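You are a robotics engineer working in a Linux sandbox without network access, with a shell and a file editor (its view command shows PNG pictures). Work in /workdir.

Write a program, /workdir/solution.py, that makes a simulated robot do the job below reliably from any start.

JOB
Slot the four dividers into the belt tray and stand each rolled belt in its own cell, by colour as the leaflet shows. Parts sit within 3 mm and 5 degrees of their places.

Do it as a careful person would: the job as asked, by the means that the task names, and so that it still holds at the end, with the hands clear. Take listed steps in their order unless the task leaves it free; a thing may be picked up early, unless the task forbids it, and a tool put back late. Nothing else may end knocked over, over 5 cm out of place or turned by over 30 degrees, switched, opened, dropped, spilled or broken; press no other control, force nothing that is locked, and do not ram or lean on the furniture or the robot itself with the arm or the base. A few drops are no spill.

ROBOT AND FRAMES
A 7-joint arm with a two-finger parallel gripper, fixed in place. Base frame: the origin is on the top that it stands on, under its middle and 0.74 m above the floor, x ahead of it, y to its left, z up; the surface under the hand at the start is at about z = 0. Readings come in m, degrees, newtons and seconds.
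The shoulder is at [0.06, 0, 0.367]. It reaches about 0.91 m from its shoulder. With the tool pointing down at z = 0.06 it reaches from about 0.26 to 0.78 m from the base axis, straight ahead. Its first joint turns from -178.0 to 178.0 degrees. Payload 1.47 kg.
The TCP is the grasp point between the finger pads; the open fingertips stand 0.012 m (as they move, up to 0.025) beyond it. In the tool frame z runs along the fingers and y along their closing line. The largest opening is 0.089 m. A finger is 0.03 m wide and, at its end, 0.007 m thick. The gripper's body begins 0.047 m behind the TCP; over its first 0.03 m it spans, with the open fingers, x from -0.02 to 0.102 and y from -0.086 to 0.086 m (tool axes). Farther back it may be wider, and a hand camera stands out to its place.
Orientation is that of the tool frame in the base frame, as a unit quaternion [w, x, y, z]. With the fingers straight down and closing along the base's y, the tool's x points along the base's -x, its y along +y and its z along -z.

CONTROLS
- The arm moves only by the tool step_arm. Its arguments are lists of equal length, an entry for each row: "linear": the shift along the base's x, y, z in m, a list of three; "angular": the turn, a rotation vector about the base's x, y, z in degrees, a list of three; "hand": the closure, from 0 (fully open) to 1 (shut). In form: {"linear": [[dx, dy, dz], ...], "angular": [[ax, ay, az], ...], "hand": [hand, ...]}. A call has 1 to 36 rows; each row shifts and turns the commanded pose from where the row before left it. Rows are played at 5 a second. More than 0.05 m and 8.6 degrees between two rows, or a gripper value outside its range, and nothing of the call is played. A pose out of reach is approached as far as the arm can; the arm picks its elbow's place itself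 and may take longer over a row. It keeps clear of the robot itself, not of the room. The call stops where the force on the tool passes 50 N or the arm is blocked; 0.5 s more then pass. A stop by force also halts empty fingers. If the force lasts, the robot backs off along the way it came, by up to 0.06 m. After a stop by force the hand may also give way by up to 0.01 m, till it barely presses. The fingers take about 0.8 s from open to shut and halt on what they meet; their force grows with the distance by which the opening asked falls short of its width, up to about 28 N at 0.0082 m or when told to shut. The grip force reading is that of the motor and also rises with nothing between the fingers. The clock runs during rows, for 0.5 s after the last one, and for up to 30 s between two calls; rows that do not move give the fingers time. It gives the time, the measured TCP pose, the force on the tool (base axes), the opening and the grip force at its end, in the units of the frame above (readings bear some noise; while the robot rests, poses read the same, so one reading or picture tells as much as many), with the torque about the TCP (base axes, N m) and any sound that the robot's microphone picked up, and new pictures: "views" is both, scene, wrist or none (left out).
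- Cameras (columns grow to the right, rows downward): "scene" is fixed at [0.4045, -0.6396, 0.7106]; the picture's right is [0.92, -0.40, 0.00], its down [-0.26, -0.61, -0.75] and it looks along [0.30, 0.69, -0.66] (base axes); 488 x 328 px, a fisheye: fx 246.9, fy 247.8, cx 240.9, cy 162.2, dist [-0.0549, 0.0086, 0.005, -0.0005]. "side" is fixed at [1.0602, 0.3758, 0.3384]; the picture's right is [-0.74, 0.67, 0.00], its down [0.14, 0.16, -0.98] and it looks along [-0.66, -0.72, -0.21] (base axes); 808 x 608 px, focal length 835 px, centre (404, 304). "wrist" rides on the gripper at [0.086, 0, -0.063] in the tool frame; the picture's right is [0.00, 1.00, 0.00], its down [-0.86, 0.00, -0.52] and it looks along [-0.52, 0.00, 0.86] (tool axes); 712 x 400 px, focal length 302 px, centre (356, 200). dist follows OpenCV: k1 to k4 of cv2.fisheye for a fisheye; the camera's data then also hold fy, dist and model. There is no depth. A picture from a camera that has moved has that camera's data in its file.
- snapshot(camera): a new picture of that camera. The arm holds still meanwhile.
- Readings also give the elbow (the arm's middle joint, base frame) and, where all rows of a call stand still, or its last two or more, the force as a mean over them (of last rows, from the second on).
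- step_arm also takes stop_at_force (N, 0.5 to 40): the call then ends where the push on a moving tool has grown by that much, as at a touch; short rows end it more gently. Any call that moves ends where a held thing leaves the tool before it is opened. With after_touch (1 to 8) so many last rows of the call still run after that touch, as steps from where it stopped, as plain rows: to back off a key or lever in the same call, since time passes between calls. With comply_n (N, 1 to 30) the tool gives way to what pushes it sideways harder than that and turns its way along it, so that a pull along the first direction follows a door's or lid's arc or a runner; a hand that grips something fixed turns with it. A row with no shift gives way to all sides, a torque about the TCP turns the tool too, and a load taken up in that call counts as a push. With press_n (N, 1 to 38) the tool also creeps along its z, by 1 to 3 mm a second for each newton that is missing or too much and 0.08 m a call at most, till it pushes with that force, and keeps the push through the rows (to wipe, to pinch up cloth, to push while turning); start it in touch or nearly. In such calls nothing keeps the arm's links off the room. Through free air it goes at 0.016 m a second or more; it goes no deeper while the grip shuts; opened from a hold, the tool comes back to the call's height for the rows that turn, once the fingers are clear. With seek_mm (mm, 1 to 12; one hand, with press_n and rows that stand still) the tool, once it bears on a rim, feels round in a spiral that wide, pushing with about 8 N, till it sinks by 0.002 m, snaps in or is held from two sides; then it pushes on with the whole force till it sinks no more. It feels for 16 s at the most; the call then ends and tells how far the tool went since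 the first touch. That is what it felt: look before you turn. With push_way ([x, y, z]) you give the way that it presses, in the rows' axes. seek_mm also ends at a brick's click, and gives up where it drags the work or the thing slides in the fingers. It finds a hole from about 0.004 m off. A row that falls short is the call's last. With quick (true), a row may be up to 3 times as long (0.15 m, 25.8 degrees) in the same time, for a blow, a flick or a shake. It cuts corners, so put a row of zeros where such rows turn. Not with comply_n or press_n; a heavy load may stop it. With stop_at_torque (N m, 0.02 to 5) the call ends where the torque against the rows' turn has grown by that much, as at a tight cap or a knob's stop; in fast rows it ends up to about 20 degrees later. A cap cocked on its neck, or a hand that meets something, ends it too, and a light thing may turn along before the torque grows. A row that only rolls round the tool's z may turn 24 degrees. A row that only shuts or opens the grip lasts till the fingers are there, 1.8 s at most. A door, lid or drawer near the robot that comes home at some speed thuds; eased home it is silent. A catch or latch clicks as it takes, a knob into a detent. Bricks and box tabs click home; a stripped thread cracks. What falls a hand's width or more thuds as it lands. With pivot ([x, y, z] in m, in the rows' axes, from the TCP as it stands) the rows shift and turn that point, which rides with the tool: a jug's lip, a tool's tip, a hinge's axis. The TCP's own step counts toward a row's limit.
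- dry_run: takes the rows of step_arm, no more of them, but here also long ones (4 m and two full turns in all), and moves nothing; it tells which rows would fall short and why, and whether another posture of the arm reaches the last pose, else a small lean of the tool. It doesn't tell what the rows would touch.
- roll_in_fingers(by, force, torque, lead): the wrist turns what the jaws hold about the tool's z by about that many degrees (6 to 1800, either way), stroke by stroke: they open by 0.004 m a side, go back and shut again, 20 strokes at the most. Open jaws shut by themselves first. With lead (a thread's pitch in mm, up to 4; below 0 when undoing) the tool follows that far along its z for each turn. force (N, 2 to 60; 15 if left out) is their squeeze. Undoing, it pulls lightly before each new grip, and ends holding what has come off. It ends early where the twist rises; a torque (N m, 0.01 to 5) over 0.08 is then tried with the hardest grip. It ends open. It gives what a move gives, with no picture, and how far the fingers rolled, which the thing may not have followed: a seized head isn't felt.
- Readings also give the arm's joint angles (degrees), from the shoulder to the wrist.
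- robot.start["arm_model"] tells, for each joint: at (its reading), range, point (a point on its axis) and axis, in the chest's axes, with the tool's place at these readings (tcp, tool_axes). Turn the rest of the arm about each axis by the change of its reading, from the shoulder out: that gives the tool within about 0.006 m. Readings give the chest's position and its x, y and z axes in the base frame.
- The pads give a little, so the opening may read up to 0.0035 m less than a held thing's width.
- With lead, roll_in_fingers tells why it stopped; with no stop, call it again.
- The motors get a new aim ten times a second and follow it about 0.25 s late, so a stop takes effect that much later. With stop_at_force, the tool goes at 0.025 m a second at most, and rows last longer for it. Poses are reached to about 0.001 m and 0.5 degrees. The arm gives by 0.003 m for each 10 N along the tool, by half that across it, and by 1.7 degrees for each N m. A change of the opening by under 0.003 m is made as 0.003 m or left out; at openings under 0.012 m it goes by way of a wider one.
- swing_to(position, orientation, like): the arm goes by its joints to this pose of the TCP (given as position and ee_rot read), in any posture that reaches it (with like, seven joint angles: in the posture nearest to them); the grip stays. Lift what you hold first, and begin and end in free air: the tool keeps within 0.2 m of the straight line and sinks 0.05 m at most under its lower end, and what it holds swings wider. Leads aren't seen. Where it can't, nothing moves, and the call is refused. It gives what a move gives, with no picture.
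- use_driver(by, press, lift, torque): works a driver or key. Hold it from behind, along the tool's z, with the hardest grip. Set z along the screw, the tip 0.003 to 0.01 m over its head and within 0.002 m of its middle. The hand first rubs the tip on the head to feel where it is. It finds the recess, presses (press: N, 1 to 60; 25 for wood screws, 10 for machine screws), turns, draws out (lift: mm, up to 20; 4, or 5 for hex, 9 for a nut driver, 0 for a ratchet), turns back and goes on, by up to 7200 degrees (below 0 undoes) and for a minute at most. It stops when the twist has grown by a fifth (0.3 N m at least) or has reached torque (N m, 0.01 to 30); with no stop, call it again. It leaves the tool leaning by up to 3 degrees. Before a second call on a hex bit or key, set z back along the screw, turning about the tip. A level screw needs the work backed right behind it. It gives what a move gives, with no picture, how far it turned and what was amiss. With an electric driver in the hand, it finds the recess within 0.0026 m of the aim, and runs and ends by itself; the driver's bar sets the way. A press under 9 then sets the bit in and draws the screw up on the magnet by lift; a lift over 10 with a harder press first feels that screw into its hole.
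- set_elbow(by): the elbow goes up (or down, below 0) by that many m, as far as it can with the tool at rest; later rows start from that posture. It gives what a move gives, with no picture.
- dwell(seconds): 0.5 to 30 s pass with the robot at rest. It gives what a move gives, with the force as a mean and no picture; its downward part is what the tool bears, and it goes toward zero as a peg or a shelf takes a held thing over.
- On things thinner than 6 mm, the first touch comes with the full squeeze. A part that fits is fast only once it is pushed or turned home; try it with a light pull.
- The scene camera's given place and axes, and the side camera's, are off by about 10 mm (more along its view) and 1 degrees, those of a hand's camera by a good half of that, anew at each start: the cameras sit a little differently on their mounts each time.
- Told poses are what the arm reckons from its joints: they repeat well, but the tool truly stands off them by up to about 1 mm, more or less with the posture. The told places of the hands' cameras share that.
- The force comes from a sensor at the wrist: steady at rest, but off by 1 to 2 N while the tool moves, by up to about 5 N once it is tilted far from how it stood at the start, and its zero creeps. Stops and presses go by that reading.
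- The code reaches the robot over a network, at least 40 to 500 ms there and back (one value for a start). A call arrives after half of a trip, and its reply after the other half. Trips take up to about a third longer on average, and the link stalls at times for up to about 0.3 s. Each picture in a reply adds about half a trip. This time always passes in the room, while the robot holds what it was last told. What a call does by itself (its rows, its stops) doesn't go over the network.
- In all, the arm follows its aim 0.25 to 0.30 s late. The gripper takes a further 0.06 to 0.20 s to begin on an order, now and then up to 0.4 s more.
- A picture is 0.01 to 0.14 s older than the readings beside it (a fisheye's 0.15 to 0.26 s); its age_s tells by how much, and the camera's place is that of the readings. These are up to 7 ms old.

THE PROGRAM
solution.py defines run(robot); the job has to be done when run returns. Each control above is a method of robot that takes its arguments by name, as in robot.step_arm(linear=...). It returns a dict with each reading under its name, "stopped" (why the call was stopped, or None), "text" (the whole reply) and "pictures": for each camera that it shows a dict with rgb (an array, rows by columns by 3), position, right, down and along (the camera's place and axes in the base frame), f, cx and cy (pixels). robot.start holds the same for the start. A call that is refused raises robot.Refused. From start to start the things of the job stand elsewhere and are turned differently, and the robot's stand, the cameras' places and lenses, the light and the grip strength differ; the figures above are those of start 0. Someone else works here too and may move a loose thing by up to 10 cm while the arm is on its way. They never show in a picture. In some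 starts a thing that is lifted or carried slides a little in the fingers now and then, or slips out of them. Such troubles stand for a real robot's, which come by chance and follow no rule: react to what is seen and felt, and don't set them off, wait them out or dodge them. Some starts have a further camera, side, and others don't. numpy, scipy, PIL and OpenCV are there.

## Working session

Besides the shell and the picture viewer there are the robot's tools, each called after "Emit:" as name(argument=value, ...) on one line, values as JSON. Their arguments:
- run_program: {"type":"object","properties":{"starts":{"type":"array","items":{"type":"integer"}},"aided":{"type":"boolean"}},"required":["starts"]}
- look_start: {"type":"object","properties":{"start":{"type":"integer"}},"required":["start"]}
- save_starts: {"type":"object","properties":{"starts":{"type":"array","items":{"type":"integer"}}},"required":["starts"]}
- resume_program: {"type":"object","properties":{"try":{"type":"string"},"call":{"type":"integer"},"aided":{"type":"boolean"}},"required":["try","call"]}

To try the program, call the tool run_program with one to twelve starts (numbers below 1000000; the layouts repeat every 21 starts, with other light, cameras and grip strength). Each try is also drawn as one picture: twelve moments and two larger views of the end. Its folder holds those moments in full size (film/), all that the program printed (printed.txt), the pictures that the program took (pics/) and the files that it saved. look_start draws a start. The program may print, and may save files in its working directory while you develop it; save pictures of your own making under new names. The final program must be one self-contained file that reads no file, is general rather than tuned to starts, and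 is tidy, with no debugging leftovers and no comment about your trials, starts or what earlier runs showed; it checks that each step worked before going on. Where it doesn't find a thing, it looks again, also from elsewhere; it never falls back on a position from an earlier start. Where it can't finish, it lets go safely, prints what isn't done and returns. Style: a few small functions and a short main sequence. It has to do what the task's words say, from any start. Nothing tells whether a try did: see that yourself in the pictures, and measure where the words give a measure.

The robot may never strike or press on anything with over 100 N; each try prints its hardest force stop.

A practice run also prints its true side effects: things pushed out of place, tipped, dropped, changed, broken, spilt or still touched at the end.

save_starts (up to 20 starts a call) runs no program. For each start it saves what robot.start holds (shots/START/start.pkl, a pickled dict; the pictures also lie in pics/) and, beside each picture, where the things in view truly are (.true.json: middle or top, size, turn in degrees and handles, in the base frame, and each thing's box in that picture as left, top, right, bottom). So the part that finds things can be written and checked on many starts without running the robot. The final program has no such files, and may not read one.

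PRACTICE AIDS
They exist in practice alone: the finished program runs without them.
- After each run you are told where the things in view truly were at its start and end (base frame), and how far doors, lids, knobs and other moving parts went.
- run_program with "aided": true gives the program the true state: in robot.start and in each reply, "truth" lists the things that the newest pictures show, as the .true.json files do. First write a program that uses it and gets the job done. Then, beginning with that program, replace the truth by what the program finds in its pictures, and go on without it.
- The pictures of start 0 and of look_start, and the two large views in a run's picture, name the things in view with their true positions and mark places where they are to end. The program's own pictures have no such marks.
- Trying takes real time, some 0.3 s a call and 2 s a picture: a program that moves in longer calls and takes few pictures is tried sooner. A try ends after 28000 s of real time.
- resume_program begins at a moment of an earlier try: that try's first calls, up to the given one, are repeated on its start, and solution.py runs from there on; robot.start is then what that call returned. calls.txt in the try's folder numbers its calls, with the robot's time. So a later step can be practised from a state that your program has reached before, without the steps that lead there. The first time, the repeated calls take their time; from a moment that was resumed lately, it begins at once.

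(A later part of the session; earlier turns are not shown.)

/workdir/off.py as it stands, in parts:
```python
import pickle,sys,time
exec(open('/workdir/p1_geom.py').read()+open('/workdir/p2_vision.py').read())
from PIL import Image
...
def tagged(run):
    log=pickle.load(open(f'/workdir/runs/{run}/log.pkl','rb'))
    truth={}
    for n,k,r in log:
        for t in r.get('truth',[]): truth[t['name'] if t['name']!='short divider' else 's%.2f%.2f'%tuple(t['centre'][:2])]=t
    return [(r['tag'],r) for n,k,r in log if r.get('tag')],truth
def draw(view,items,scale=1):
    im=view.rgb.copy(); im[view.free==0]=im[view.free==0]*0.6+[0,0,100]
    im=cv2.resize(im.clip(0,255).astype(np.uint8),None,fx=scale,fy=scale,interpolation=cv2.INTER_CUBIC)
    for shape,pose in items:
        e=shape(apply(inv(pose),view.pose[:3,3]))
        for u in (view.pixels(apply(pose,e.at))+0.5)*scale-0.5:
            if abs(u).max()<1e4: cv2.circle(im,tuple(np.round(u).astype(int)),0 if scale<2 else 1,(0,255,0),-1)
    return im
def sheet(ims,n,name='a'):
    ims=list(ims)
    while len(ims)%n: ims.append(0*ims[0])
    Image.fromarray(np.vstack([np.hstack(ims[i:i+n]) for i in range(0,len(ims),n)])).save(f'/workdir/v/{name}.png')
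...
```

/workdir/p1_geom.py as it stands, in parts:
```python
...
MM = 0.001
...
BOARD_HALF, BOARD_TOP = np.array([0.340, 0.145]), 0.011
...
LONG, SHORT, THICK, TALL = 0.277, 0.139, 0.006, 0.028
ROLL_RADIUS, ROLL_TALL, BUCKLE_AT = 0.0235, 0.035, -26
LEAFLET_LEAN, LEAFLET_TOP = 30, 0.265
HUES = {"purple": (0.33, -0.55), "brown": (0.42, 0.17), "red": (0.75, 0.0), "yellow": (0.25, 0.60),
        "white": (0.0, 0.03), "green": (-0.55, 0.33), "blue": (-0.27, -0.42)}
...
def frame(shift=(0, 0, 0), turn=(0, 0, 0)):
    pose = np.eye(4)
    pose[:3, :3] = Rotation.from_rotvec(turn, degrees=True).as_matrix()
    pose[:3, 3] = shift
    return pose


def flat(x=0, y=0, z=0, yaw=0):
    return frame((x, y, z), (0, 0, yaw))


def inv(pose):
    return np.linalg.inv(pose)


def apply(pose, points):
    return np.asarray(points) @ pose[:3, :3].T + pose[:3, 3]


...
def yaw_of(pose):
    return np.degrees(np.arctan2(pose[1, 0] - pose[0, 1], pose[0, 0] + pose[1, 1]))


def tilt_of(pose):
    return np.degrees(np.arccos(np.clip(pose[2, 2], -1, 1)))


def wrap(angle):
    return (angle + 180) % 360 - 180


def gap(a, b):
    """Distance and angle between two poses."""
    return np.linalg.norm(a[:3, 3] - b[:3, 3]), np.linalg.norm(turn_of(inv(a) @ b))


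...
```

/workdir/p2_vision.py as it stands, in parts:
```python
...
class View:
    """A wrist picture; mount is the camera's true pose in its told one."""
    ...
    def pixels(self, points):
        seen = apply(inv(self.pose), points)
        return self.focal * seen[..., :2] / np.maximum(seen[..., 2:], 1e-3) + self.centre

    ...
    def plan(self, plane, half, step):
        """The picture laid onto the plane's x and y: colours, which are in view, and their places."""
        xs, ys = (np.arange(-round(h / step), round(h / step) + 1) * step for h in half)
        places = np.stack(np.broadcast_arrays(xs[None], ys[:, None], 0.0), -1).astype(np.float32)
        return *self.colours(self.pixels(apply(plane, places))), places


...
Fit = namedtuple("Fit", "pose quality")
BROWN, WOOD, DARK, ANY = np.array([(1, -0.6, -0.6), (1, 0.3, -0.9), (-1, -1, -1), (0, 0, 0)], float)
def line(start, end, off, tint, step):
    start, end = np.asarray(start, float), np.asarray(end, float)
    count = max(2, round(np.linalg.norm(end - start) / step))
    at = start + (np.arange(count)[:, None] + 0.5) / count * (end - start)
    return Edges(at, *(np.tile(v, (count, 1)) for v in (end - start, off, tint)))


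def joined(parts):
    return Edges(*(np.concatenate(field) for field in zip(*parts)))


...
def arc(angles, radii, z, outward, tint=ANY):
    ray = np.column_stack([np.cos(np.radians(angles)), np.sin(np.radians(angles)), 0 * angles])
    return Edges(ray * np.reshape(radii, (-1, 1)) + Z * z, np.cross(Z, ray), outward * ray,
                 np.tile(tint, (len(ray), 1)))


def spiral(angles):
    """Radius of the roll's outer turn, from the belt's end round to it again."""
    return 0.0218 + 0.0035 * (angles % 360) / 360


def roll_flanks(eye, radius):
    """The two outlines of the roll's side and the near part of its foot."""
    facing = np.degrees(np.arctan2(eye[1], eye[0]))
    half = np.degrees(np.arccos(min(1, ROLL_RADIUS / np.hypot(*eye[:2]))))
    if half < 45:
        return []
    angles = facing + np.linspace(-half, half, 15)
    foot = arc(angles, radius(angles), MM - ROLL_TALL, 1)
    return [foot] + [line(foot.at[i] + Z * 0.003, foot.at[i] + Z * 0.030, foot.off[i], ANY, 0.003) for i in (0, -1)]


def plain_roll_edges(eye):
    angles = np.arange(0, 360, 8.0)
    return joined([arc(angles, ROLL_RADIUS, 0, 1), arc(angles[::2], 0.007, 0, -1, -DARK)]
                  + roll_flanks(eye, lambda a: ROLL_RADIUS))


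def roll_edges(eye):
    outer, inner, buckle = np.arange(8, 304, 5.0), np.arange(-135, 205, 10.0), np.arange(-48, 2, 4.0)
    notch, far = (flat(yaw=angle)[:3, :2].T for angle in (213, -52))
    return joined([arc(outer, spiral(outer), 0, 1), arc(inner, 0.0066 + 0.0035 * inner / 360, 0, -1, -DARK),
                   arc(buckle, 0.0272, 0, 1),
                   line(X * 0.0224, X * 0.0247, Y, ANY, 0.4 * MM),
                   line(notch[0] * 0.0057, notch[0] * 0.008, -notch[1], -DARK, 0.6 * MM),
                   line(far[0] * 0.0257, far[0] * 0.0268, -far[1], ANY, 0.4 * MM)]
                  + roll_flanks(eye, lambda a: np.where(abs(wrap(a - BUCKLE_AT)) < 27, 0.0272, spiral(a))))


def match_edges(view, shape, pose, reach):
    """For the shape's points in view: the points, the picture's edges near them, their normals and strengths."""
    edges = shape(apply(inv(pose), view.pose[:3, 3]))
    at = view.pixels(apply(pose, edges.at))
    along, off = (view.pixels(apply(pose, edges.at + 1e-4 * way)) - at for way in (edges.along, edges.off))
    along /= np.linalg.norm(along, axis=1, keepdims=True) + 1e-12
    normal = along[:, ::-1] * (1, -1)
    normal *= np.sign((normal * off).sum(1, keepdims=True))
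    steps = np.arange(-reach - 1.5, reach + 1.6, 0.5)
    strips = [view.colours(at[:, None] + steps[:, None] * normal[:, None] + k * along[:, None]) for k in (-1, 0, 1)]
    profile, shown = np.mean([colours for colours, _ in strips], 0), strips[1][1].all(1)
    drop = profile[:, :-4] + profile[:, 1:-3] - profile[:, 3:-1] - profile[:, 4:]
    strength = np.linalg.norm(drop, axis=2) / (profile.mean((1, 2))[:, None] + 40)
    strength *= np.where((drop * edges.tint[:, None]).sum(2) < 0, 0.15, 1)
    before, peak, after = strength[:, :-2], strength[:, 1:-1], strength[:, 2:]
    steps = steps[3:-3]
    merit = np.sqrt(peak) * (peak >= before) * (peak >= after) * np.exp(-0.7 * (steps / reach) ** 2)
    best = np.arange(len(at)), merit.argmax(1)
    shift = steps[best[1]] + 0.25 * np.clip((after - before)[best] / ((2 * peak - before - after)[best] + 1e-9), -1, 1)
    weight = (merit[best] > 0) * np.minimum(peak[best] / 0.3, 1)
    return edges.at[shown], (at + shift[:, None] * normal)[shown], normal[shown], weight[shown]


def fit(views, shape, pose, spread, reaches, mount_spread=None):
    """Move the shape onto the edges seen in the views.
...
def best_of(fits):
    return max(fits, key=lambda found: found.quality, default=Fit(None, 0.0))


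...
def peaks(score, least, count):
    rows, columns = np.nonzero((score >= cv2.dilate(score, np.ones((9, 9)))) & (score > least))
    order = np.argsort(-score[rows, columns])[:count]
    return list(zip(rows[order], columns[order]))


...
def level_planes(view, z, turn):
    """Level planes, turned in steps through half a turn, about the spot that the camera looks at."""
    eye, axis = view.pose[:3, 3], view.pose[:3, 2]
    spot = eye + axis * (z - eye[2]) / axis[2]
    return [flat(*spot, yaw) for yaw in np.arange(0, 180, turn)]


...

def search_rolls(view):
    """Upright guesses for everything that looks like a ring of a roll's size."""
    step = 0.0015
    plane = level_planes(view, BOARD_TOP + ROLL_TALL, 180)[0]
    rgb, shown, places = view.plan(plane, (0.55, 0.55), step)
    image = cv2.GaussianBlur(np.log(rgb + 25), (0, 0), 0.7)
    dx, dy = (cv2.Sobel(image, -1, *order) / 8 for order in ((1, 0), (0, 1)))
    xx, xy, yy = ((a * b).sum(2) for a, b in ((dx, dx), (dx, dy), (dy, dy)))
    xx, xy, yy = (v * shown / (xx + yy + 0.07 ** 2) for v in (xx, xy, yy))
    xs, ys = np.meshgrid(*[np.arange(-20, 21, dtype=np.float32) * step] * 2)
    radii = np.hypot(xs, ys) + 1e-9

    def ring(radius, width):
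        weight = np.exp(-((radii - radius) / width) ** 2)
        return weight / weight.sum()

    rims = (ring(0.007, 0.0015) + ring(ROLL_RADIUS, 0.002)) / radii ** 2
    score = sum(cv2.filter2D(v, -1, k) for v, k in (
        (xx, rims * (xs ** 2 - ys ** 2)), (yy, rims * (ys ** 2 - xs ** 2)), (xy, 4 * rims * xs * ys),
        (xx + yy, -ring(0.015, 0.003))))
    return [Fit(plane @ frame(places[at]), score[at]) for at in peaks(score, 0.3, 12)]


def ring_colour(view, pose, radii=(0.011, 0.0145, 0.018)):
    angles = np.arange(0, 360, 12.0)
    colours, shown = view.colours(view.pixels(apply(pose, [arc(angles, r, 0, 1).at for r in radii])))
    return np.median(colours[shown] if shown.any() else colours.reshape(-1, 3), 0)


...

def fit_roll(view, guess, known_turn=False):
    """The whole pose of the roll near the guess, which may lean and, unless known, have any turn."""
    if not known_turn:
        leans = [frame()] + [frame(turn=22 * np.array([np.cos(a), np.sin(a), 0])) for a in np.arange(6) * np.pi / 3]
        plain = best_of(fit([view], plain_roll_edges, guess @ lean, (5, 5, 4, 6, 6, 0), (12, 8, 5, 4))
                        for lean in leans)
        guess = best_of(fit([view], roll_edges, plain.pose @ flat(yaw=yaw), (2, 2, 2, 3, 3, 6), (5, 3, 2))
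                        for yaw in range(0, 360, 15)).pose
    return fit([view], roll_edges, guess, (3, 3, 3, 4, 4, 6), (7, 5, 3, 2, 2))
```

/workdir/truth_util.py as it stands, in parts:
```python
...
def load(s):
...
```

View /workdir/v/a.png

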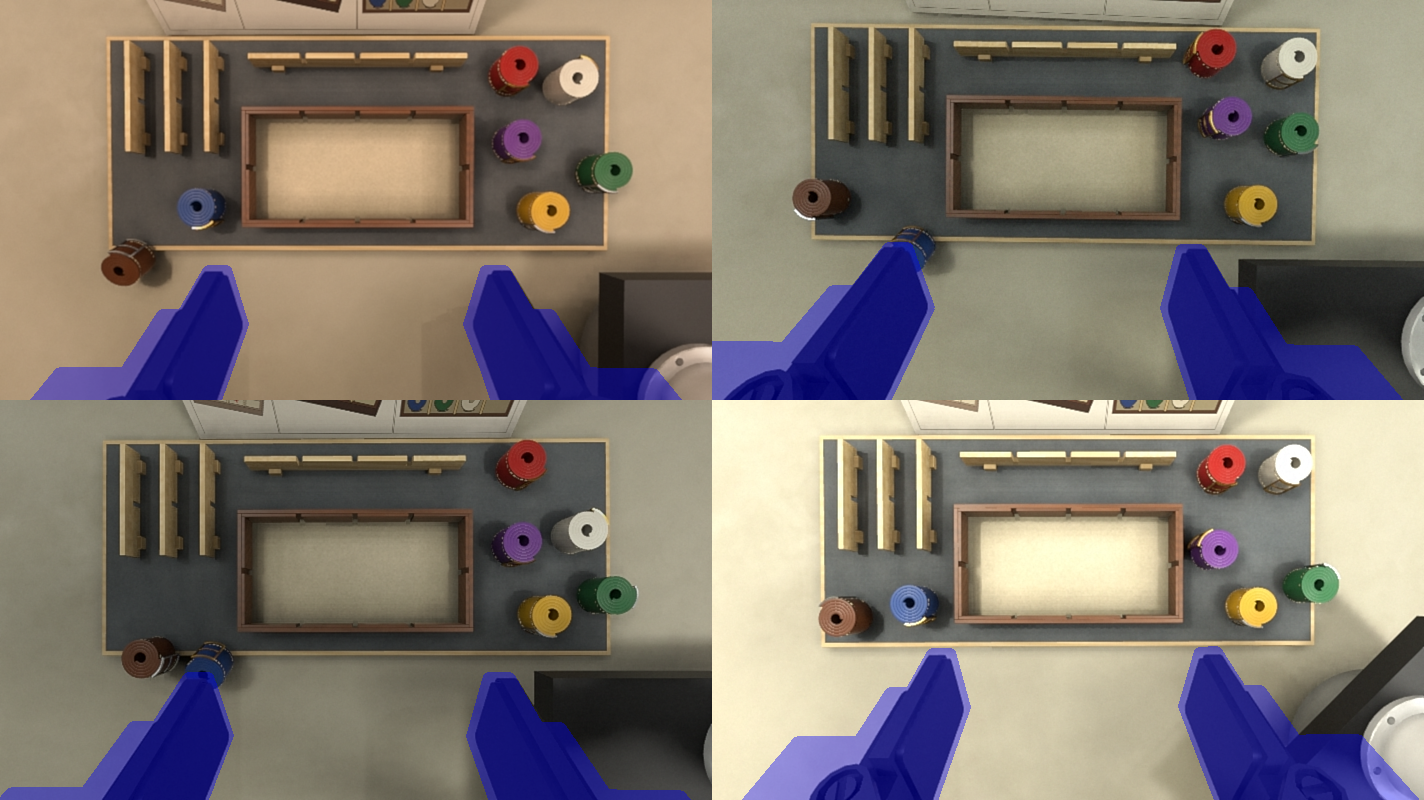

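View /workdir/start0/pics/000_side.png

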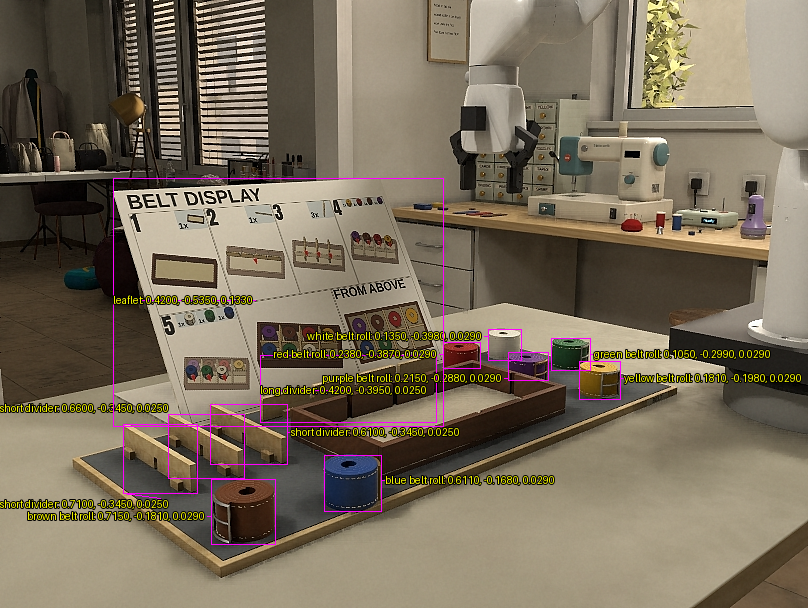

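```bash
cd /workdir && cat > t3.py <<'E'
from off import *
M=pickle.load(open('mounts.pkl','rb'))
ims=[]
for s in (2,3,4,7,8,9):
    R,truth=tagged(f'007_start{s}')
    for tag,r in R:
        if tag in HUES:
            v=View(r,M[s]); t=[x for x in r['truth'] if x['name']==tag+' belt roll']
            t=t[0] if t else truth[tag+' belt roll']
            c=np.array(t['centre'])+[0,0,0.017]
            t0=time.time()
            f=fit_roll(v,frame(c+[0.002,-0.002,0]))
            cen=apply(f.pose,[0.002,-0.0008,-ROLL_TALL/2])
            print(s,tag,round(f.quality,2),(cen-t['centre'])*1000,round(wrap(yaw_of(f.pose)-t['yaw'])),round(tilt_of(f.pose)),t['tilt'],round(time.time()-t0,1))
            u=v.pixels(cen).astype(int); im=draw(v,[(roll_edges,f.pose)],2)
            im=cv2.copyMakeBorder(im,200,200,200,200,0)
            ims.append(im[2*u[1]+80:2*u[1]+320,2*u[0]+80:2*u[0]+320])
sheet(ims,6)
E
python3 t3.py
```

```text
2 red 0.85 [-1.05 -0.3  -0.27] 0 1 0 0.1
2 white 0.84 [-0.75 -0.73  0.97] 1 0 0 0.1
2 purple 0.8 [-2.32  1.   -2.27] 0 2 0 0.1
2 blue 0.68 [-0.97 -0.47  0.51] 1 6 0 0.1
2 blue 0.83 [-0.82 -0.72 -0.23] 1 1 0 0.1
2 brown 0.49 [4.06 3.03 7.04] 56 8 19 0.1
3 red 0.91 [ 0.26  0.65 -1.06] 0 1 0 0.1
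3 white 0.91 [1.43 0.83 0.28] 0 0 0 0.1
3 purple 0.88 [-0.11  0.42 -1.01] 1 1 0 0.1
3 blue 0.71 [-1.05 -2.05 -8.83] -72 2 0 0.1
3 blue 0.83 [ 1.26 -0.35 -0.69] 1 1 0 0.1
3 brown 0.39 [-3.24  1.29 -1.72] 67 15 25 0.1
4 red 0.77 [ 0.2  -0.64  0.54] 1 1 0 0.1
4 white 0.87 [ 0.59 -0.74  0.28] 1 0 0 0.1
4 purple 0.83 [ 0.75 -1.01 -0.28] 1 1 0 0.1
4 blue 0.47 [-2.29 -0.62  0.39] 152 5 24 0.1
4 blue 0.66 [ 1.09 -1.11 -2.23] -17 21 24 0.1
4 brown 0.63 [-0.77 -2.58  1.25] 1 14 0 0.1
7 red 0.64 [-0.1  -3.19 -8.19] -67 2 0 0.1
7 white 0.93 [ 2.08 -1.1  -0.4 ] 1 0 0 0.1
7 purple 0.57 [ 0.65 -1.72 -6.79] -86 3 0 0.1
7 blue 0.9 [ 1.26 -0.38 -0.76] 0 1 0 0.1
7 blue 0.75 [2.41 0.02 0.61] 25 0 0 0.1
7 brown 0.58 [ 0.38 -1.83  0.16] -12 10 0 0.1
8 red 0.83 [ 0.94 -0.35  0.3 ] 1 0 0 0.1
8 white 0.87 [0.65 0.38 0.86] 1 1 0 0.1
8 purple 0.45 [-4.43 -6.08  2.67] 19 27 0 0.1
8 blue 0.41 [-0.72 -2.83 -5.66] 71 4 22 0.1
8 blue 0.4 [ 0.16 -3.75 -3.18] -91 4 22 0.1
8 brown 0.86 [ 0.8  -0.34 -0.18] 5 1 0 0.1
9 red 0.83 [-0.32  0.38 -0.16] 0 2 0 0.1
9 white 0.84 [ 0.4  -0.34  0.51] 0 0 0 0.1
9 purple 0.74 [0.69 2.   1.61] 25 0 0 0.1
9 blue 0.68 [-1.5  -2.13 -8.39] -72 3 0 0.1
9 blue 0.82 [-0.41 -0.66 -0.86] 1 1 0 0.1
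9 brown 0.8 [-0.94  1.2   0.9 ] 38 3 0 0.1
```

View /workdir/v/a.png

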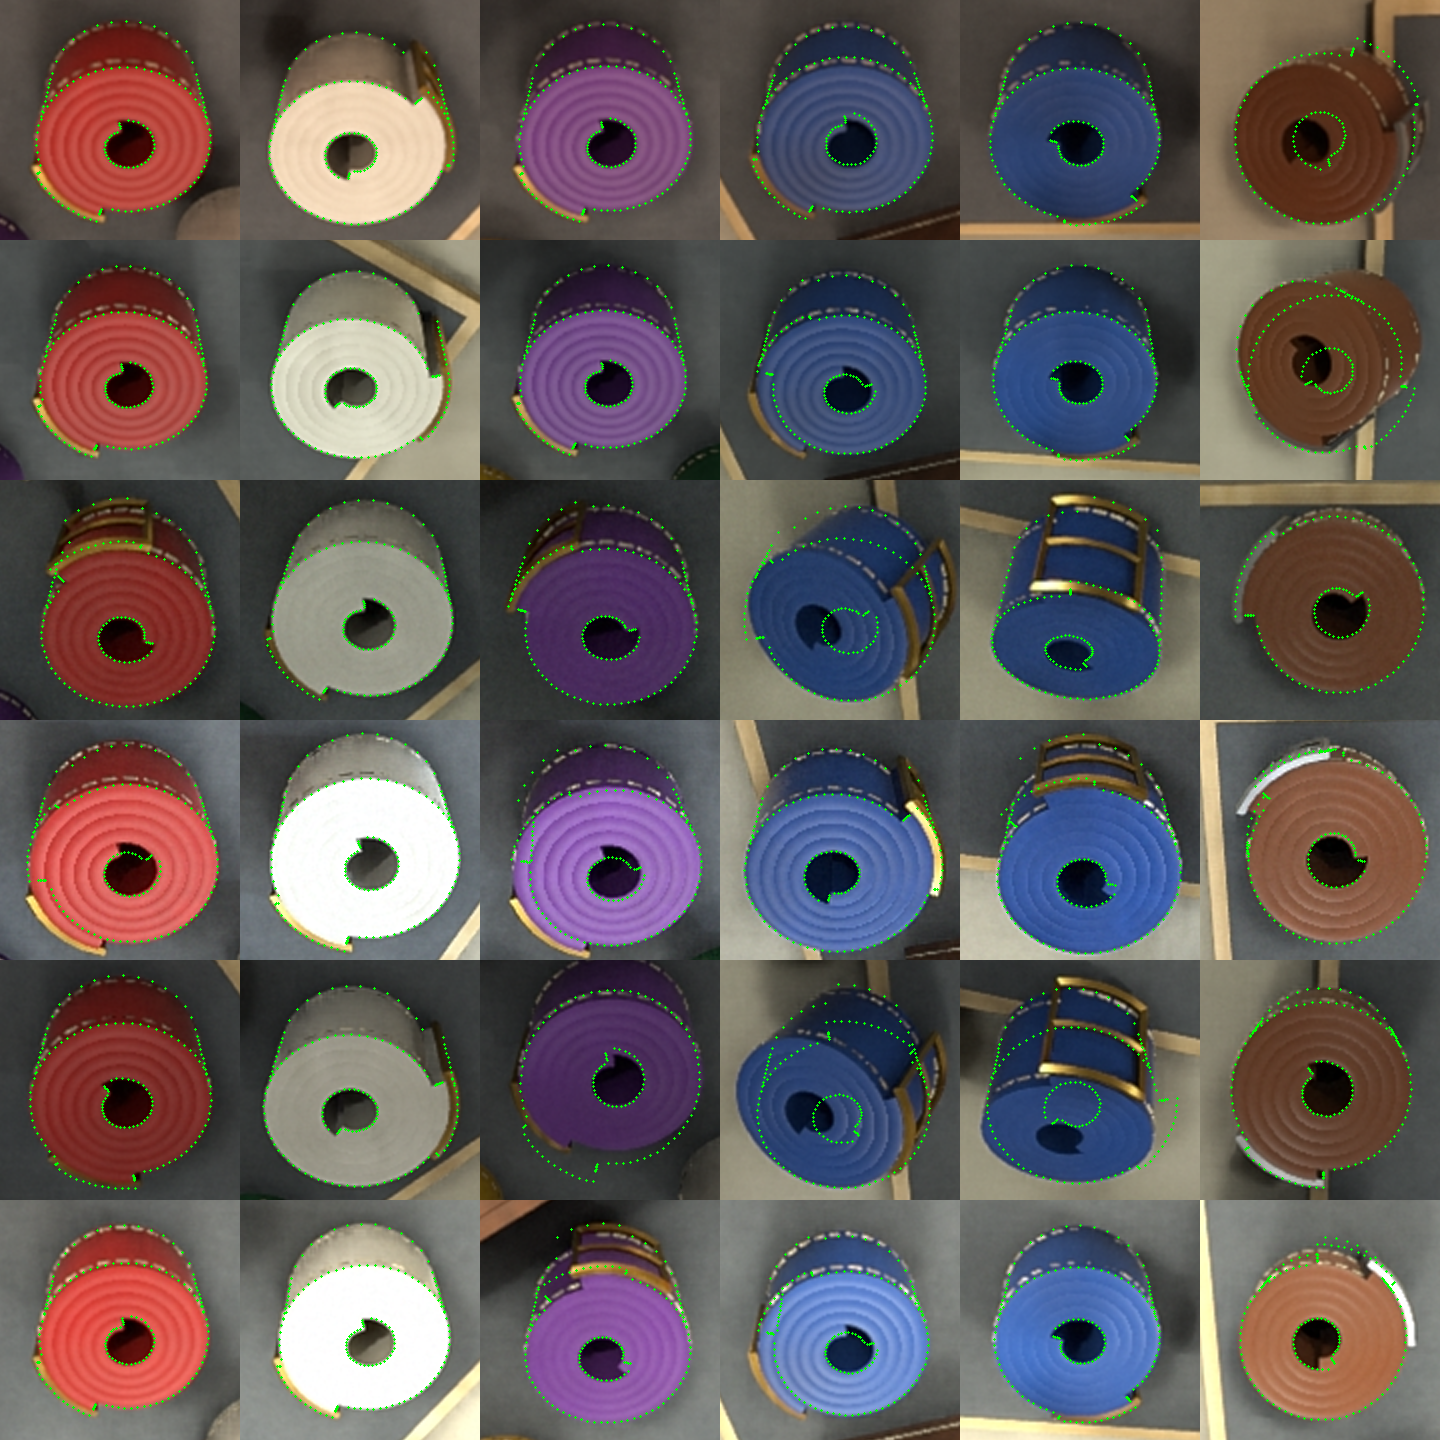

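```bash
cd /workdir && cat > t4.py <<'E'
from off import *
M=pickle.load(open('mounts.pkl','rb'))
ims=[];acc=[]
for s in (2,3,4,7,8,9):
    R,truth=tagged(f'007_start{s}')
    for tag,r in R:
        if tag in HUES:
            v=View(r,M[s]); t=[x for x in r['truth'] if x['name']==tag+' belt roll']
            t=t[0] if t else truth[tag+' belt roll']
            if t['tilt']: continue
            g=flat(*t['centre'][:2],0.046,t['yaw'])@frame((-0.002,0.0008,0))
            f=fit([v],roll_edges,g,(2,2,0.3,0,0,1),(5,3,2,2))
            rgb,shown,pl=v.plan(f.pose,(0.032,0.032),0.00016)
            eye=apply(inv(f.pose),v.pose[:3,3]); az=np.degrees(np.arctan2(eye[1],eye[0]))
            print(s,tag,round(f.quality,2),round(az),(inv(g)@f.pose)[:3,3]*1000,round(yaw_of(inv(g)@f.pose),1))
            im=np.ascontiguousarray((rgb/np.percentile(rgb,97)*230).clip(0,255).astype(np.uint8))
            e=roll_edges(eye)
            for p in e.at[e.at[:,2]==0]: cv2.circle(im,(int(round(p[0]/0.00016+200)),int(round(p[1]/0.00016+200))),1,(0,255,0),-1)
            ims.append((s,tag,az,im[::-1]))
pick=[(2,'red'),(2,'white'),(4,'red'),(4,'purple'),(4,'brown'),(7,'brown'),(8,'brown'),(9,'purple'),(9,'brown'),(7,'blue'),(8,'white')]
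sheet([i[3] for i in ims if i[:2] in pick],4)
E
python3 t4.py
```

```text
2 red 0.84 -160 [0.24 0.98 0.06] 0.0
2 white 0.78 45 [ 0.11 -1.01  0.07] 0.3
2 purple 0.83 -160 [ 0.46  0.97 -0.01] 0.3
2 blue 0.82 -151 [ 0.19  1.04 -0.01] 0.4
2 blue 0.82 137 [ 0.05  0.84 -0.  ] 0.3
3 red 0.91 -158 [-0.37 -0.94 -0.03] 0.1
3 white 0.88 75 [-0.99  0.98  0.09] -0.1
3 purple 0.88 -156 [-0.19 -0.62 -0.  ] 0.3
3 blue 0.85 -149 [-1.32  0.06 -0.03] 0.4
3 blue 0.84 140 [-1.41  0.22 -0.04] 0.3
4 red 0.81 -46 [-1.31  0.15  0.04] 0.2
4 white 0.85 -153 [-0.15  1.01  0.08] 0.4
4 purple 0.85 -74 [-1.52  0.18 -0.05] 0.4
4 brown 0.73 -98 [-1.53  0.97  0.02] 0.1
7 red 0.89 -161 [-0.85  1.91 -0.03] 0.1
7 white 0.92 -163 [-1.78  1.51  0.  ] 0.5
7 purple 0.85 -160 [-0.85  2.   -0.06] 0.3
7 blue 0.88 46 [ 1.07 -0.75 -0.01] 0.3
7 blue 0.81 -22 [ 1.18 -1.82 -0.11] 0.2
7 brown 0.81 -55 [-1.86 -0.5   0.07] -0.1
8 red 0.85 173 [0.32 1.1  0.01] 0.4
8 white 0.87 66 [-0.08 -0.07  0.08] 0.1
8 purple 0.84 -147 [-0.01  0.76 -0.02] 0.2
8 brown 0.85 -175 [0.31 0.47 0.03] 0.3
9 red 0.85 -153 [ 0.59 -0.3  -0.04] -0.2
9 white 0.81 -154 [-0.24  0.22  0.06] 0.2
9 purple 0.8 -14 [ 0.08  0.91 -0.04] -0.1
9 blue 0.82 -144 [-0.16  0.29 -0.02] 0.2
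9 blue 0.82 144 [ 0.12  0.66 -0.04] 0.1
9 brown 0.86 37 [-0.68  0.27  0.05] 0.2
```

View /workdir/v/a.png

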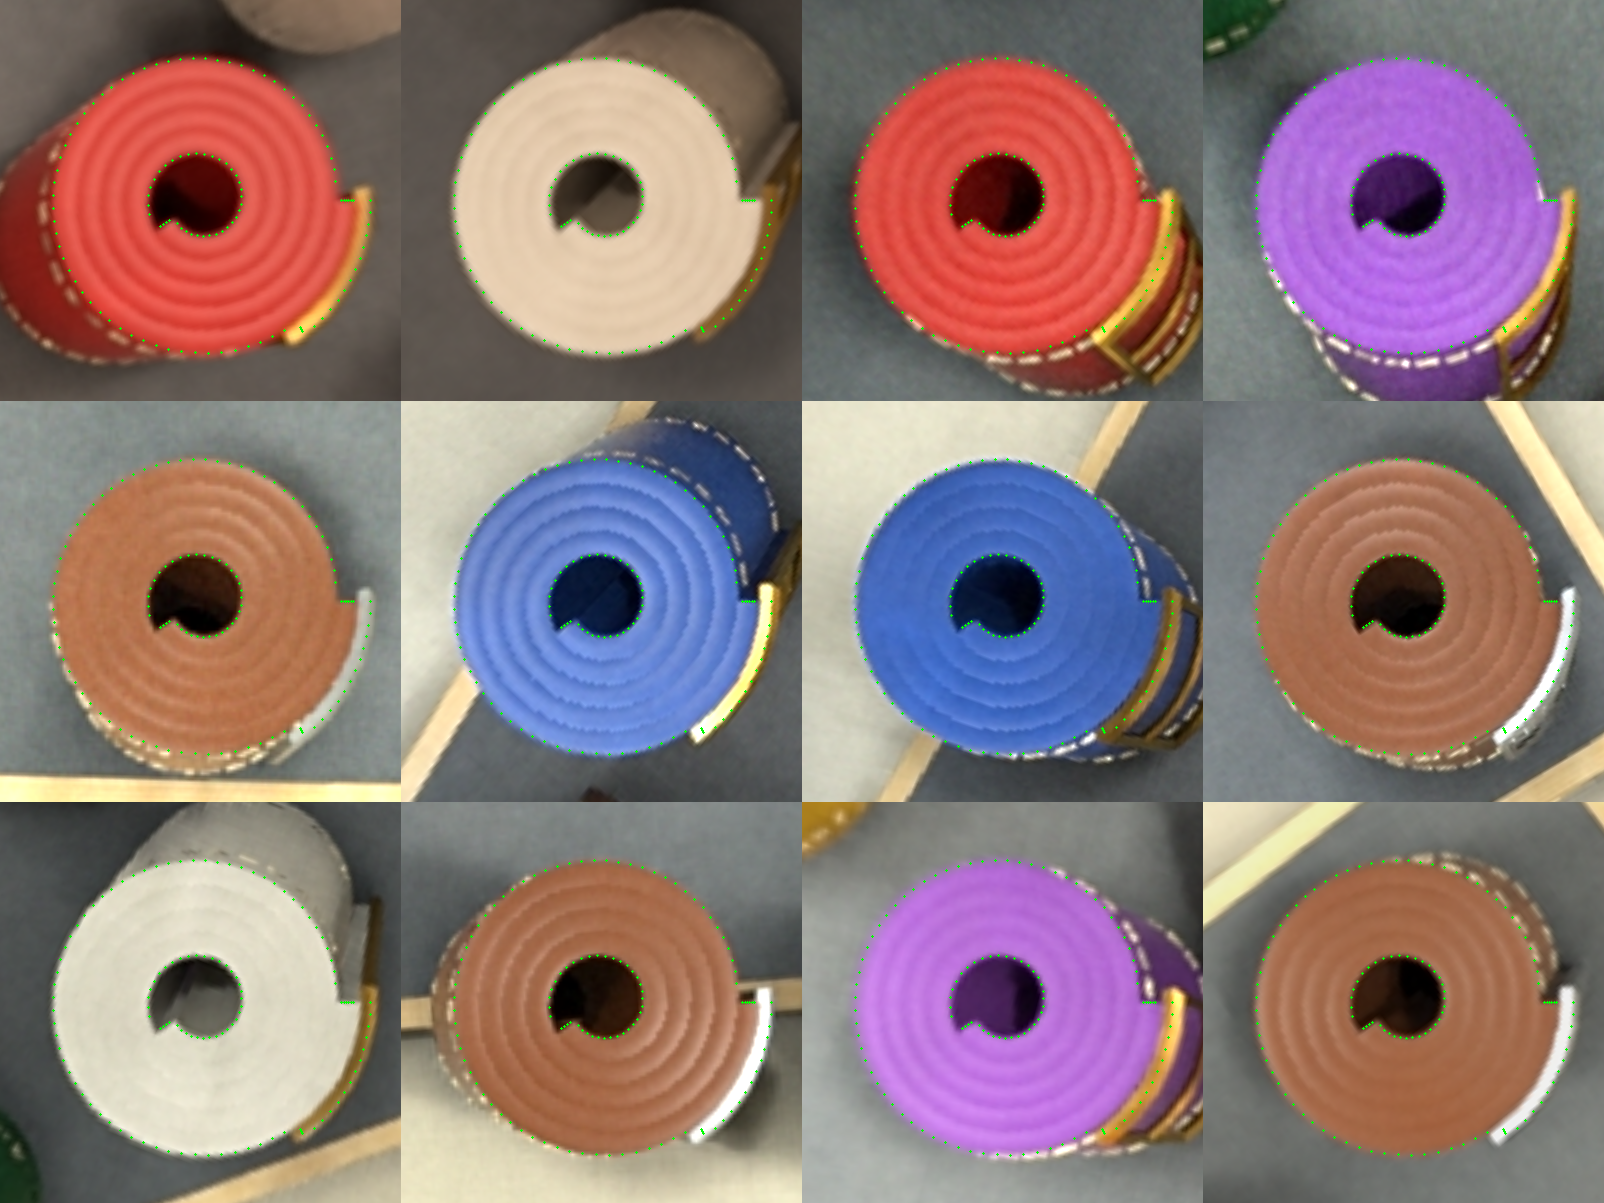

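```bash
cd /workdir && python3 - <<'E'
import re
s=open('p2_vision.py').read()
a=s.index('def plain_roll_edges'); b=s.index('def match_edges')
s=s[:a]+'''def roll_edges(eye):
    outer, inner, buckle = np.arange(6, 360, 5.0), np.arange(-135, 205, 10.0), np.arange(-53, 3, 5.0)
    notch = flat(yaw=214)[:3, :2].T
    return joined([arc(outer, spiral(outer), 0, 1), arc(inner, 0.0066 + 0.0035 * inner / 360, 0, -1, -DARK),
                   arc(buckle, 0.0277, 0, 1), line(X * 0.0226, X * 0.0245, Y, ANY, 0.2 * MM),
                   line(notch[0] * 0.0059, notch[0] * 0.0078, -notch[1], -DARK, 0.15 * MM)]
                  + roll_flanks(eye))


'''+s[b:]
a=s.index('def roll_flanks'); b=s.index('def roll_edges')
s=s[:a]+'''def roll_flanks(eye):
    """The two outlines of the roll's side and the near part of its foot."""
    facing = np.degrees(np.arctan2(eye[1], eye[0]))
    half = np.degrees(np.arccos(min(1, ROLL_RADIUS / np.hypot(*eye[:2]))))
    if half < 45:
        return []
    angles = facing + np.linspace(-half, half, 15)
    foot = arc(angles, np.where(abs(wrap(angles - BUCKLE_AT)) < 30, 0.0277, spiral(angles)), MM - ROLL_TALL, 1)
    return [foot] + [line(foot.at[i] + Z * 0.003, foot.at[i] + Z * 0.030, foot.off[i], ANY, 0.003) for i in (0, -1)]


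'''+s[b:]
a=s.index('def search_rolls'); b=s.index('def ring_colour')
s=s[:a]+'''def search_rolls(view):
    """Upright guesses for everything that looks like a dark hole in an even ring of a roll's size."""
    step = 0.00125
    plane = level_planes(view, BOARD_TOP + ROLL_TALL, 180)[0]
    rgb, shown, places = view.plan(plane, [min(0.55, 2 * view.pose[2, 3])] * 2, step)
    image = np.log(rgb + 25)
    radii = np.hypot(*np.meshgrid(*[np.arange(-16, 17, dtype=np.float32) * step] * 2))
    hole, ring = (inside / inside.sum() for inside in (radii < 0.0065, abs(radii - 0.014) < 0.0035))
    around = cv2.filter2D(image, -1, ring)
    unevenness = (cv2.filter2D(image ** 2, -1, ring) - around ** 2).mean(2)
    score = shown * (around - cv2.filter2D(image, -1, hole)).mean(2) / np.sqrt(unevenness + 0.1 ** 2)
    return [Fit(plane @ frame(places[at]), score[at]) for at in peaks(score, 1.0, 12)]


'''+s[b:]
a=s.index('def fit_roll')
s=s[:a]+'''def fit_roll(view, guess, tops):
    """The whole pose of the roll whose hole lies on the sight line to the guess.

    It is taken to stand upright, with its top at one of the given heights, unless a leaning one fits better.
    """
    eye, sight = view.pose[:3, 3], guess[:3, 3] - view.pose[:3, 3]

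    def best_from(stances, spread):
        rough = [fit([view], roll_edges, frame(eye + sight * (top - eye[2]) / sight[2], lean) @ flat(yaw=yaw)
                     @ frame(-HOLE_AT), spread, (4, 3)) for top, lean in stances for yaw in range(0, 360, 18)]
        rough.sort(key=lambda found: -found.quality)
        return best_of(fit([view], roll_edges, found.pose, spread, (4, 3, 2, 2)) for found in rough[:12])

    upright = best_from([(top, 0 * Z) for top in tops], (2, 2, 0, 0, 0, 8))
    if upright.quality > 0.78:
        return upright
    leaning = best_from([(tops[0] - 0.004, 22 * flat(yaw=way)[:3, 0]) for way in range(0, 360, 30)], (3, 3, 4, 6, 6, 8))
    return leaning if leaning.quality > upright.quality + 0.05 else upright
'''
open('p2_vision.py','w').write(s)
s=open('p1_geom.py').read()
s=s.replace("ROLL_RADIUS, ROLL_TALL, BUCKLE_AT = 0.0235, 0.035, -26","ROLL_RADIUS, ROLL_TALL, BUCKLE_AT, HOLE_AT = 0.0235, 0.035, -26, np.array([-0.0006, 0.0009, 0])")
open('p1_geom.py','w').write(s)
E
cat > t3.py <<'E'
from off import *
M=pickle.load(open('mounts.pkl','rb'))
ims=[]
for s in (2,3,4,7,8,9):
    R,truth=tagged(f'007_start{s}')
    for tag,r in R:
        if tag=='over':
            t0=time.time(); fs=search_rolls(View(r,M[s])); print(s,'over',round(time.time()-t0,1),np.array([f.quality for f in fs]))
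        if tag in HUES:
            v=View(r,M[s]); t=[x for x in r['truth'] if x['name']==tag+' belt roll']
            t=t[0] if t else truth[tag+' belt roll']
            c=np.array(t['centre'])+[0,0,0.017]
            t0=time.time()
            g=min(search_rolls(v),key=lambda f:gap(f.pose,frame(c))[0])
            f=fit_roll(v,g.pose,(0.046,0.035))
            cen=apply(f.pose,[0.002,-0.0008,-ROLL_TALL/2])
            print(s,tag,round(g.quality,1),round(f.quality,2),(cen-t['centre'])*1000,round(wrap(yaw_of(f.pose)-t['yaw'])),round(tilt_of(f.pose)),t['tilt'],round(time.time()-t0,1))
            u=v.pixels(cen).astype(int); im=draw(v,[(roll_edges,f.pose)],2)
            im=cv2.copyMakeBorder(im,200,200,200,200,0)
            if f.quality<0.8 or t['tilt']: ims.append(im[2*u[1]+80:2*u[1]+320,2*u[0]+80:2*u[0]+320])
sheet(ims,6)
E
python3 t3.py
```

```text
2 over 0.4 [8.61 8.32 8.17 8.06 7.96 7.21 5.17 2.25 2.19 2.19 1.97 1.94]
2 red 8.8 0.85 [-1.05 -0.19 -0.5 ] 0 0 0 0.3
2 white 10.2 0.85 [-1.09  0.03 -0.5 ] 1 0 0 0.3
2 purple 9.5 0.83 [-1.09 -0.1  -0.5 ] 1 0 0 0.3
2 blue 7.7 0.85 [-0.9  -0.61 -0.5 ] 1 0 0 0.3
2 blue 8.0 0.83 [-0.64 -0.5  -0.5 ] 1 0 0 0.3
2 brown 5.7 0.82 [-1.44 -0.33 -1.9 ] -2 17 19 1.0
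2 over 0.3 [8.5  8.07 8.04 8.04 7.87 7.48 4.91 2.48 2.46 2.21 2.11 2.07]
3 over 0.3 [9.24 9.09 9.09 9.04 8.52 7.93 4.66 2.2  2.16 2.1  2.08 1.79]
3 red 9.0 0.9 [ 0.67  0.77 -0.5 ] 0 0 0 0.3
3 white 10.4 0.9 [ 0.95  0.97 -0.5 ] 0 0 0 0.3
3 purple 9.8 0.88 [ 0.33  0.54 -0.5 ] 1 0 0 0.3
3 blue 8.1 0.87 [ 1.35 -0.15 -0.5 ] 1 0 0 0.3
3 blue 8.7 0.85 [ 1.4  -0.28 -0.5 ] 1 0 0 0.3
3 brown 6.2 0.81 [1.21 0.43 0.29] 2 26 25 1.1
3 over 0.3 [9.51 9.18 9.15 8.44 8.4  8.19 4.84 2.56 2.21 2.19 2.03 1.78]
4 over 0.3 [9.05 8.79 8.68 8.39 8.   7.74 2.37 2.31 2.26 2.08 1.94 1.76]
4 red 7.4 0.79 [-0.03 -1.31 -0.5 ] 0 0 0 0.3
4 white 9.9 0.85 [ 0.33 -1.01 -0.5 ] 1 0 0 0.3
4 purple 7.4 0.84 [ 0.82 -1.22 -0.5 ] 1 0 0 0.3
4 blue 4.7 0.84 [ 1.63 -0.79 -0.42] -2 24 24 1.0
4 blue 2.2 0.71 [ 0.89 -0.89 -2.13] -10 21 24 1.1
4 brown 8.0 0.8 [ 1.53 -0.97 -0.5 ] 0 0 0 0.3
4 over 0.3 [8.83 8.39 8.36 8.16 7.56 7.24 2.44 2.34 2.14 2.1  2.   1.87]
7 over 0.3 [10.15 10.01  9.75  8.61  8.2   8.04  7.99  2.12  2.03  2.    1.96  1.96]
7 red 9.4 0.87 [ 1.54 -1.39 -0.5 ] 0 0 0 0.3
7 white 10.5 0.9 [ 2.06 -1.15 -0.5 ] 1 0 0 0.3
7 purple 10.7 0.84 [ 1.75 -1.31 -0.5 ] 0 0 0 0.3
7 blue 8.7 0.85 [ 1.35 -0.06 -0.5 ] 1 0 0 0.3
7 blue 9.3 0.78 [ 2.07 -0.92 -0.5 ] 0 0 0 0.3
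7 brown 9.4 0.79 [ 1.88 -0.61 -0.5 ] 0 0 0 0.3
7 over 0.3 [10.67 10.16  9.85  8.89  8.81  8.69  7.52  2.25  2.09  1.99  1.93  1.8 ]
8 over 0.3 [9.05 8.95 8.5  7.87 7.74 7.48 2.28 2.15 1.95 1.95 1.9  1.81]
8 red 7.3 0.82 [ 0.72 -0.9  -0.5 ] 1 0 0 0.3
8 white 9.0 0.92 [-0.05 -0.15 -0.5 ] 0 0 0 0.3
8 purple 7.1 0.86 [ 0.4  -0.66 -0.5 ] 0 0 0 0.3
8 blue 5.8 0.86 [ 0.63 -0.52 -0.16] -1 22 22 1.1
8 blue 2.4 0.77 [ 0.04 -0.75 -0.84] -4 22 22 1.1
8 brown 7.6 0.86 [ 0.47 -0.37 -0.5 ] 1 0 0 0.3
8 over 0.3 [9.23 9.03 8.86 8.   7.75 7.41 2.12 2.06 1.97 1.89 1.87 1.84]
9 over 0.3 [9.83 9.38 9.37 8.77 8.34 8.16 6.79 2.72 2.62 2.28 2.2  2.13]
9 red 8.6 0.82 [-0.52  0.37 -0.5 ] 2 0 0 0.3
9 white 9.2 0.79 [ 0.03 -0.4  -0.5 ] 0 0 0 0.3
9 purple 8.2 0.8 [-0.31  0.86 -0.5 ] 0 0 0 0.3
9 blue 8.8 0.83 [ 0.19 -0.31 -0.5 ] 0 0 0 0.3
9 blue 9.2 0.84 [-0.15 -0.65 -0.5 ] 0 0 0 0.3
9 brown 10.4 0.87 [-0.87  0.18 -0.5 ] 0 0 0 0.3
9 over 0.3 [10.38  9.58  9.31  8.76  8.55  7.99  5.93  2.32  2.27  2.19  2.17  1.85]
```

```bash
cd /workdir
cat > t5.py <<'E'
from off import *
M=pickle.load(open('mounts.pkl','rb'))
ims=[]
for s in (2,3,4,7,8,9):
    R,truth=tagged(f'007_start{s}'); D=dict(R[::-1])
    v=View(D['leaf'],M[s]); T=flat(*truth['belt tray']['centre'][:2],0,truth['belt tray']['yaw'])
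    plane=T@frame((0,0.184,0),(60,0,0))@flat(0.1,0.1)
    rgb,shown,pl=v.plan(plane,(0.17,0.1),0.0005)
    ims.append(rgb.clip(0,255).astype(np.uint8)[::-1])
sheet(ims,2)
E
python3 t5.py
```

```text
(no output)
```

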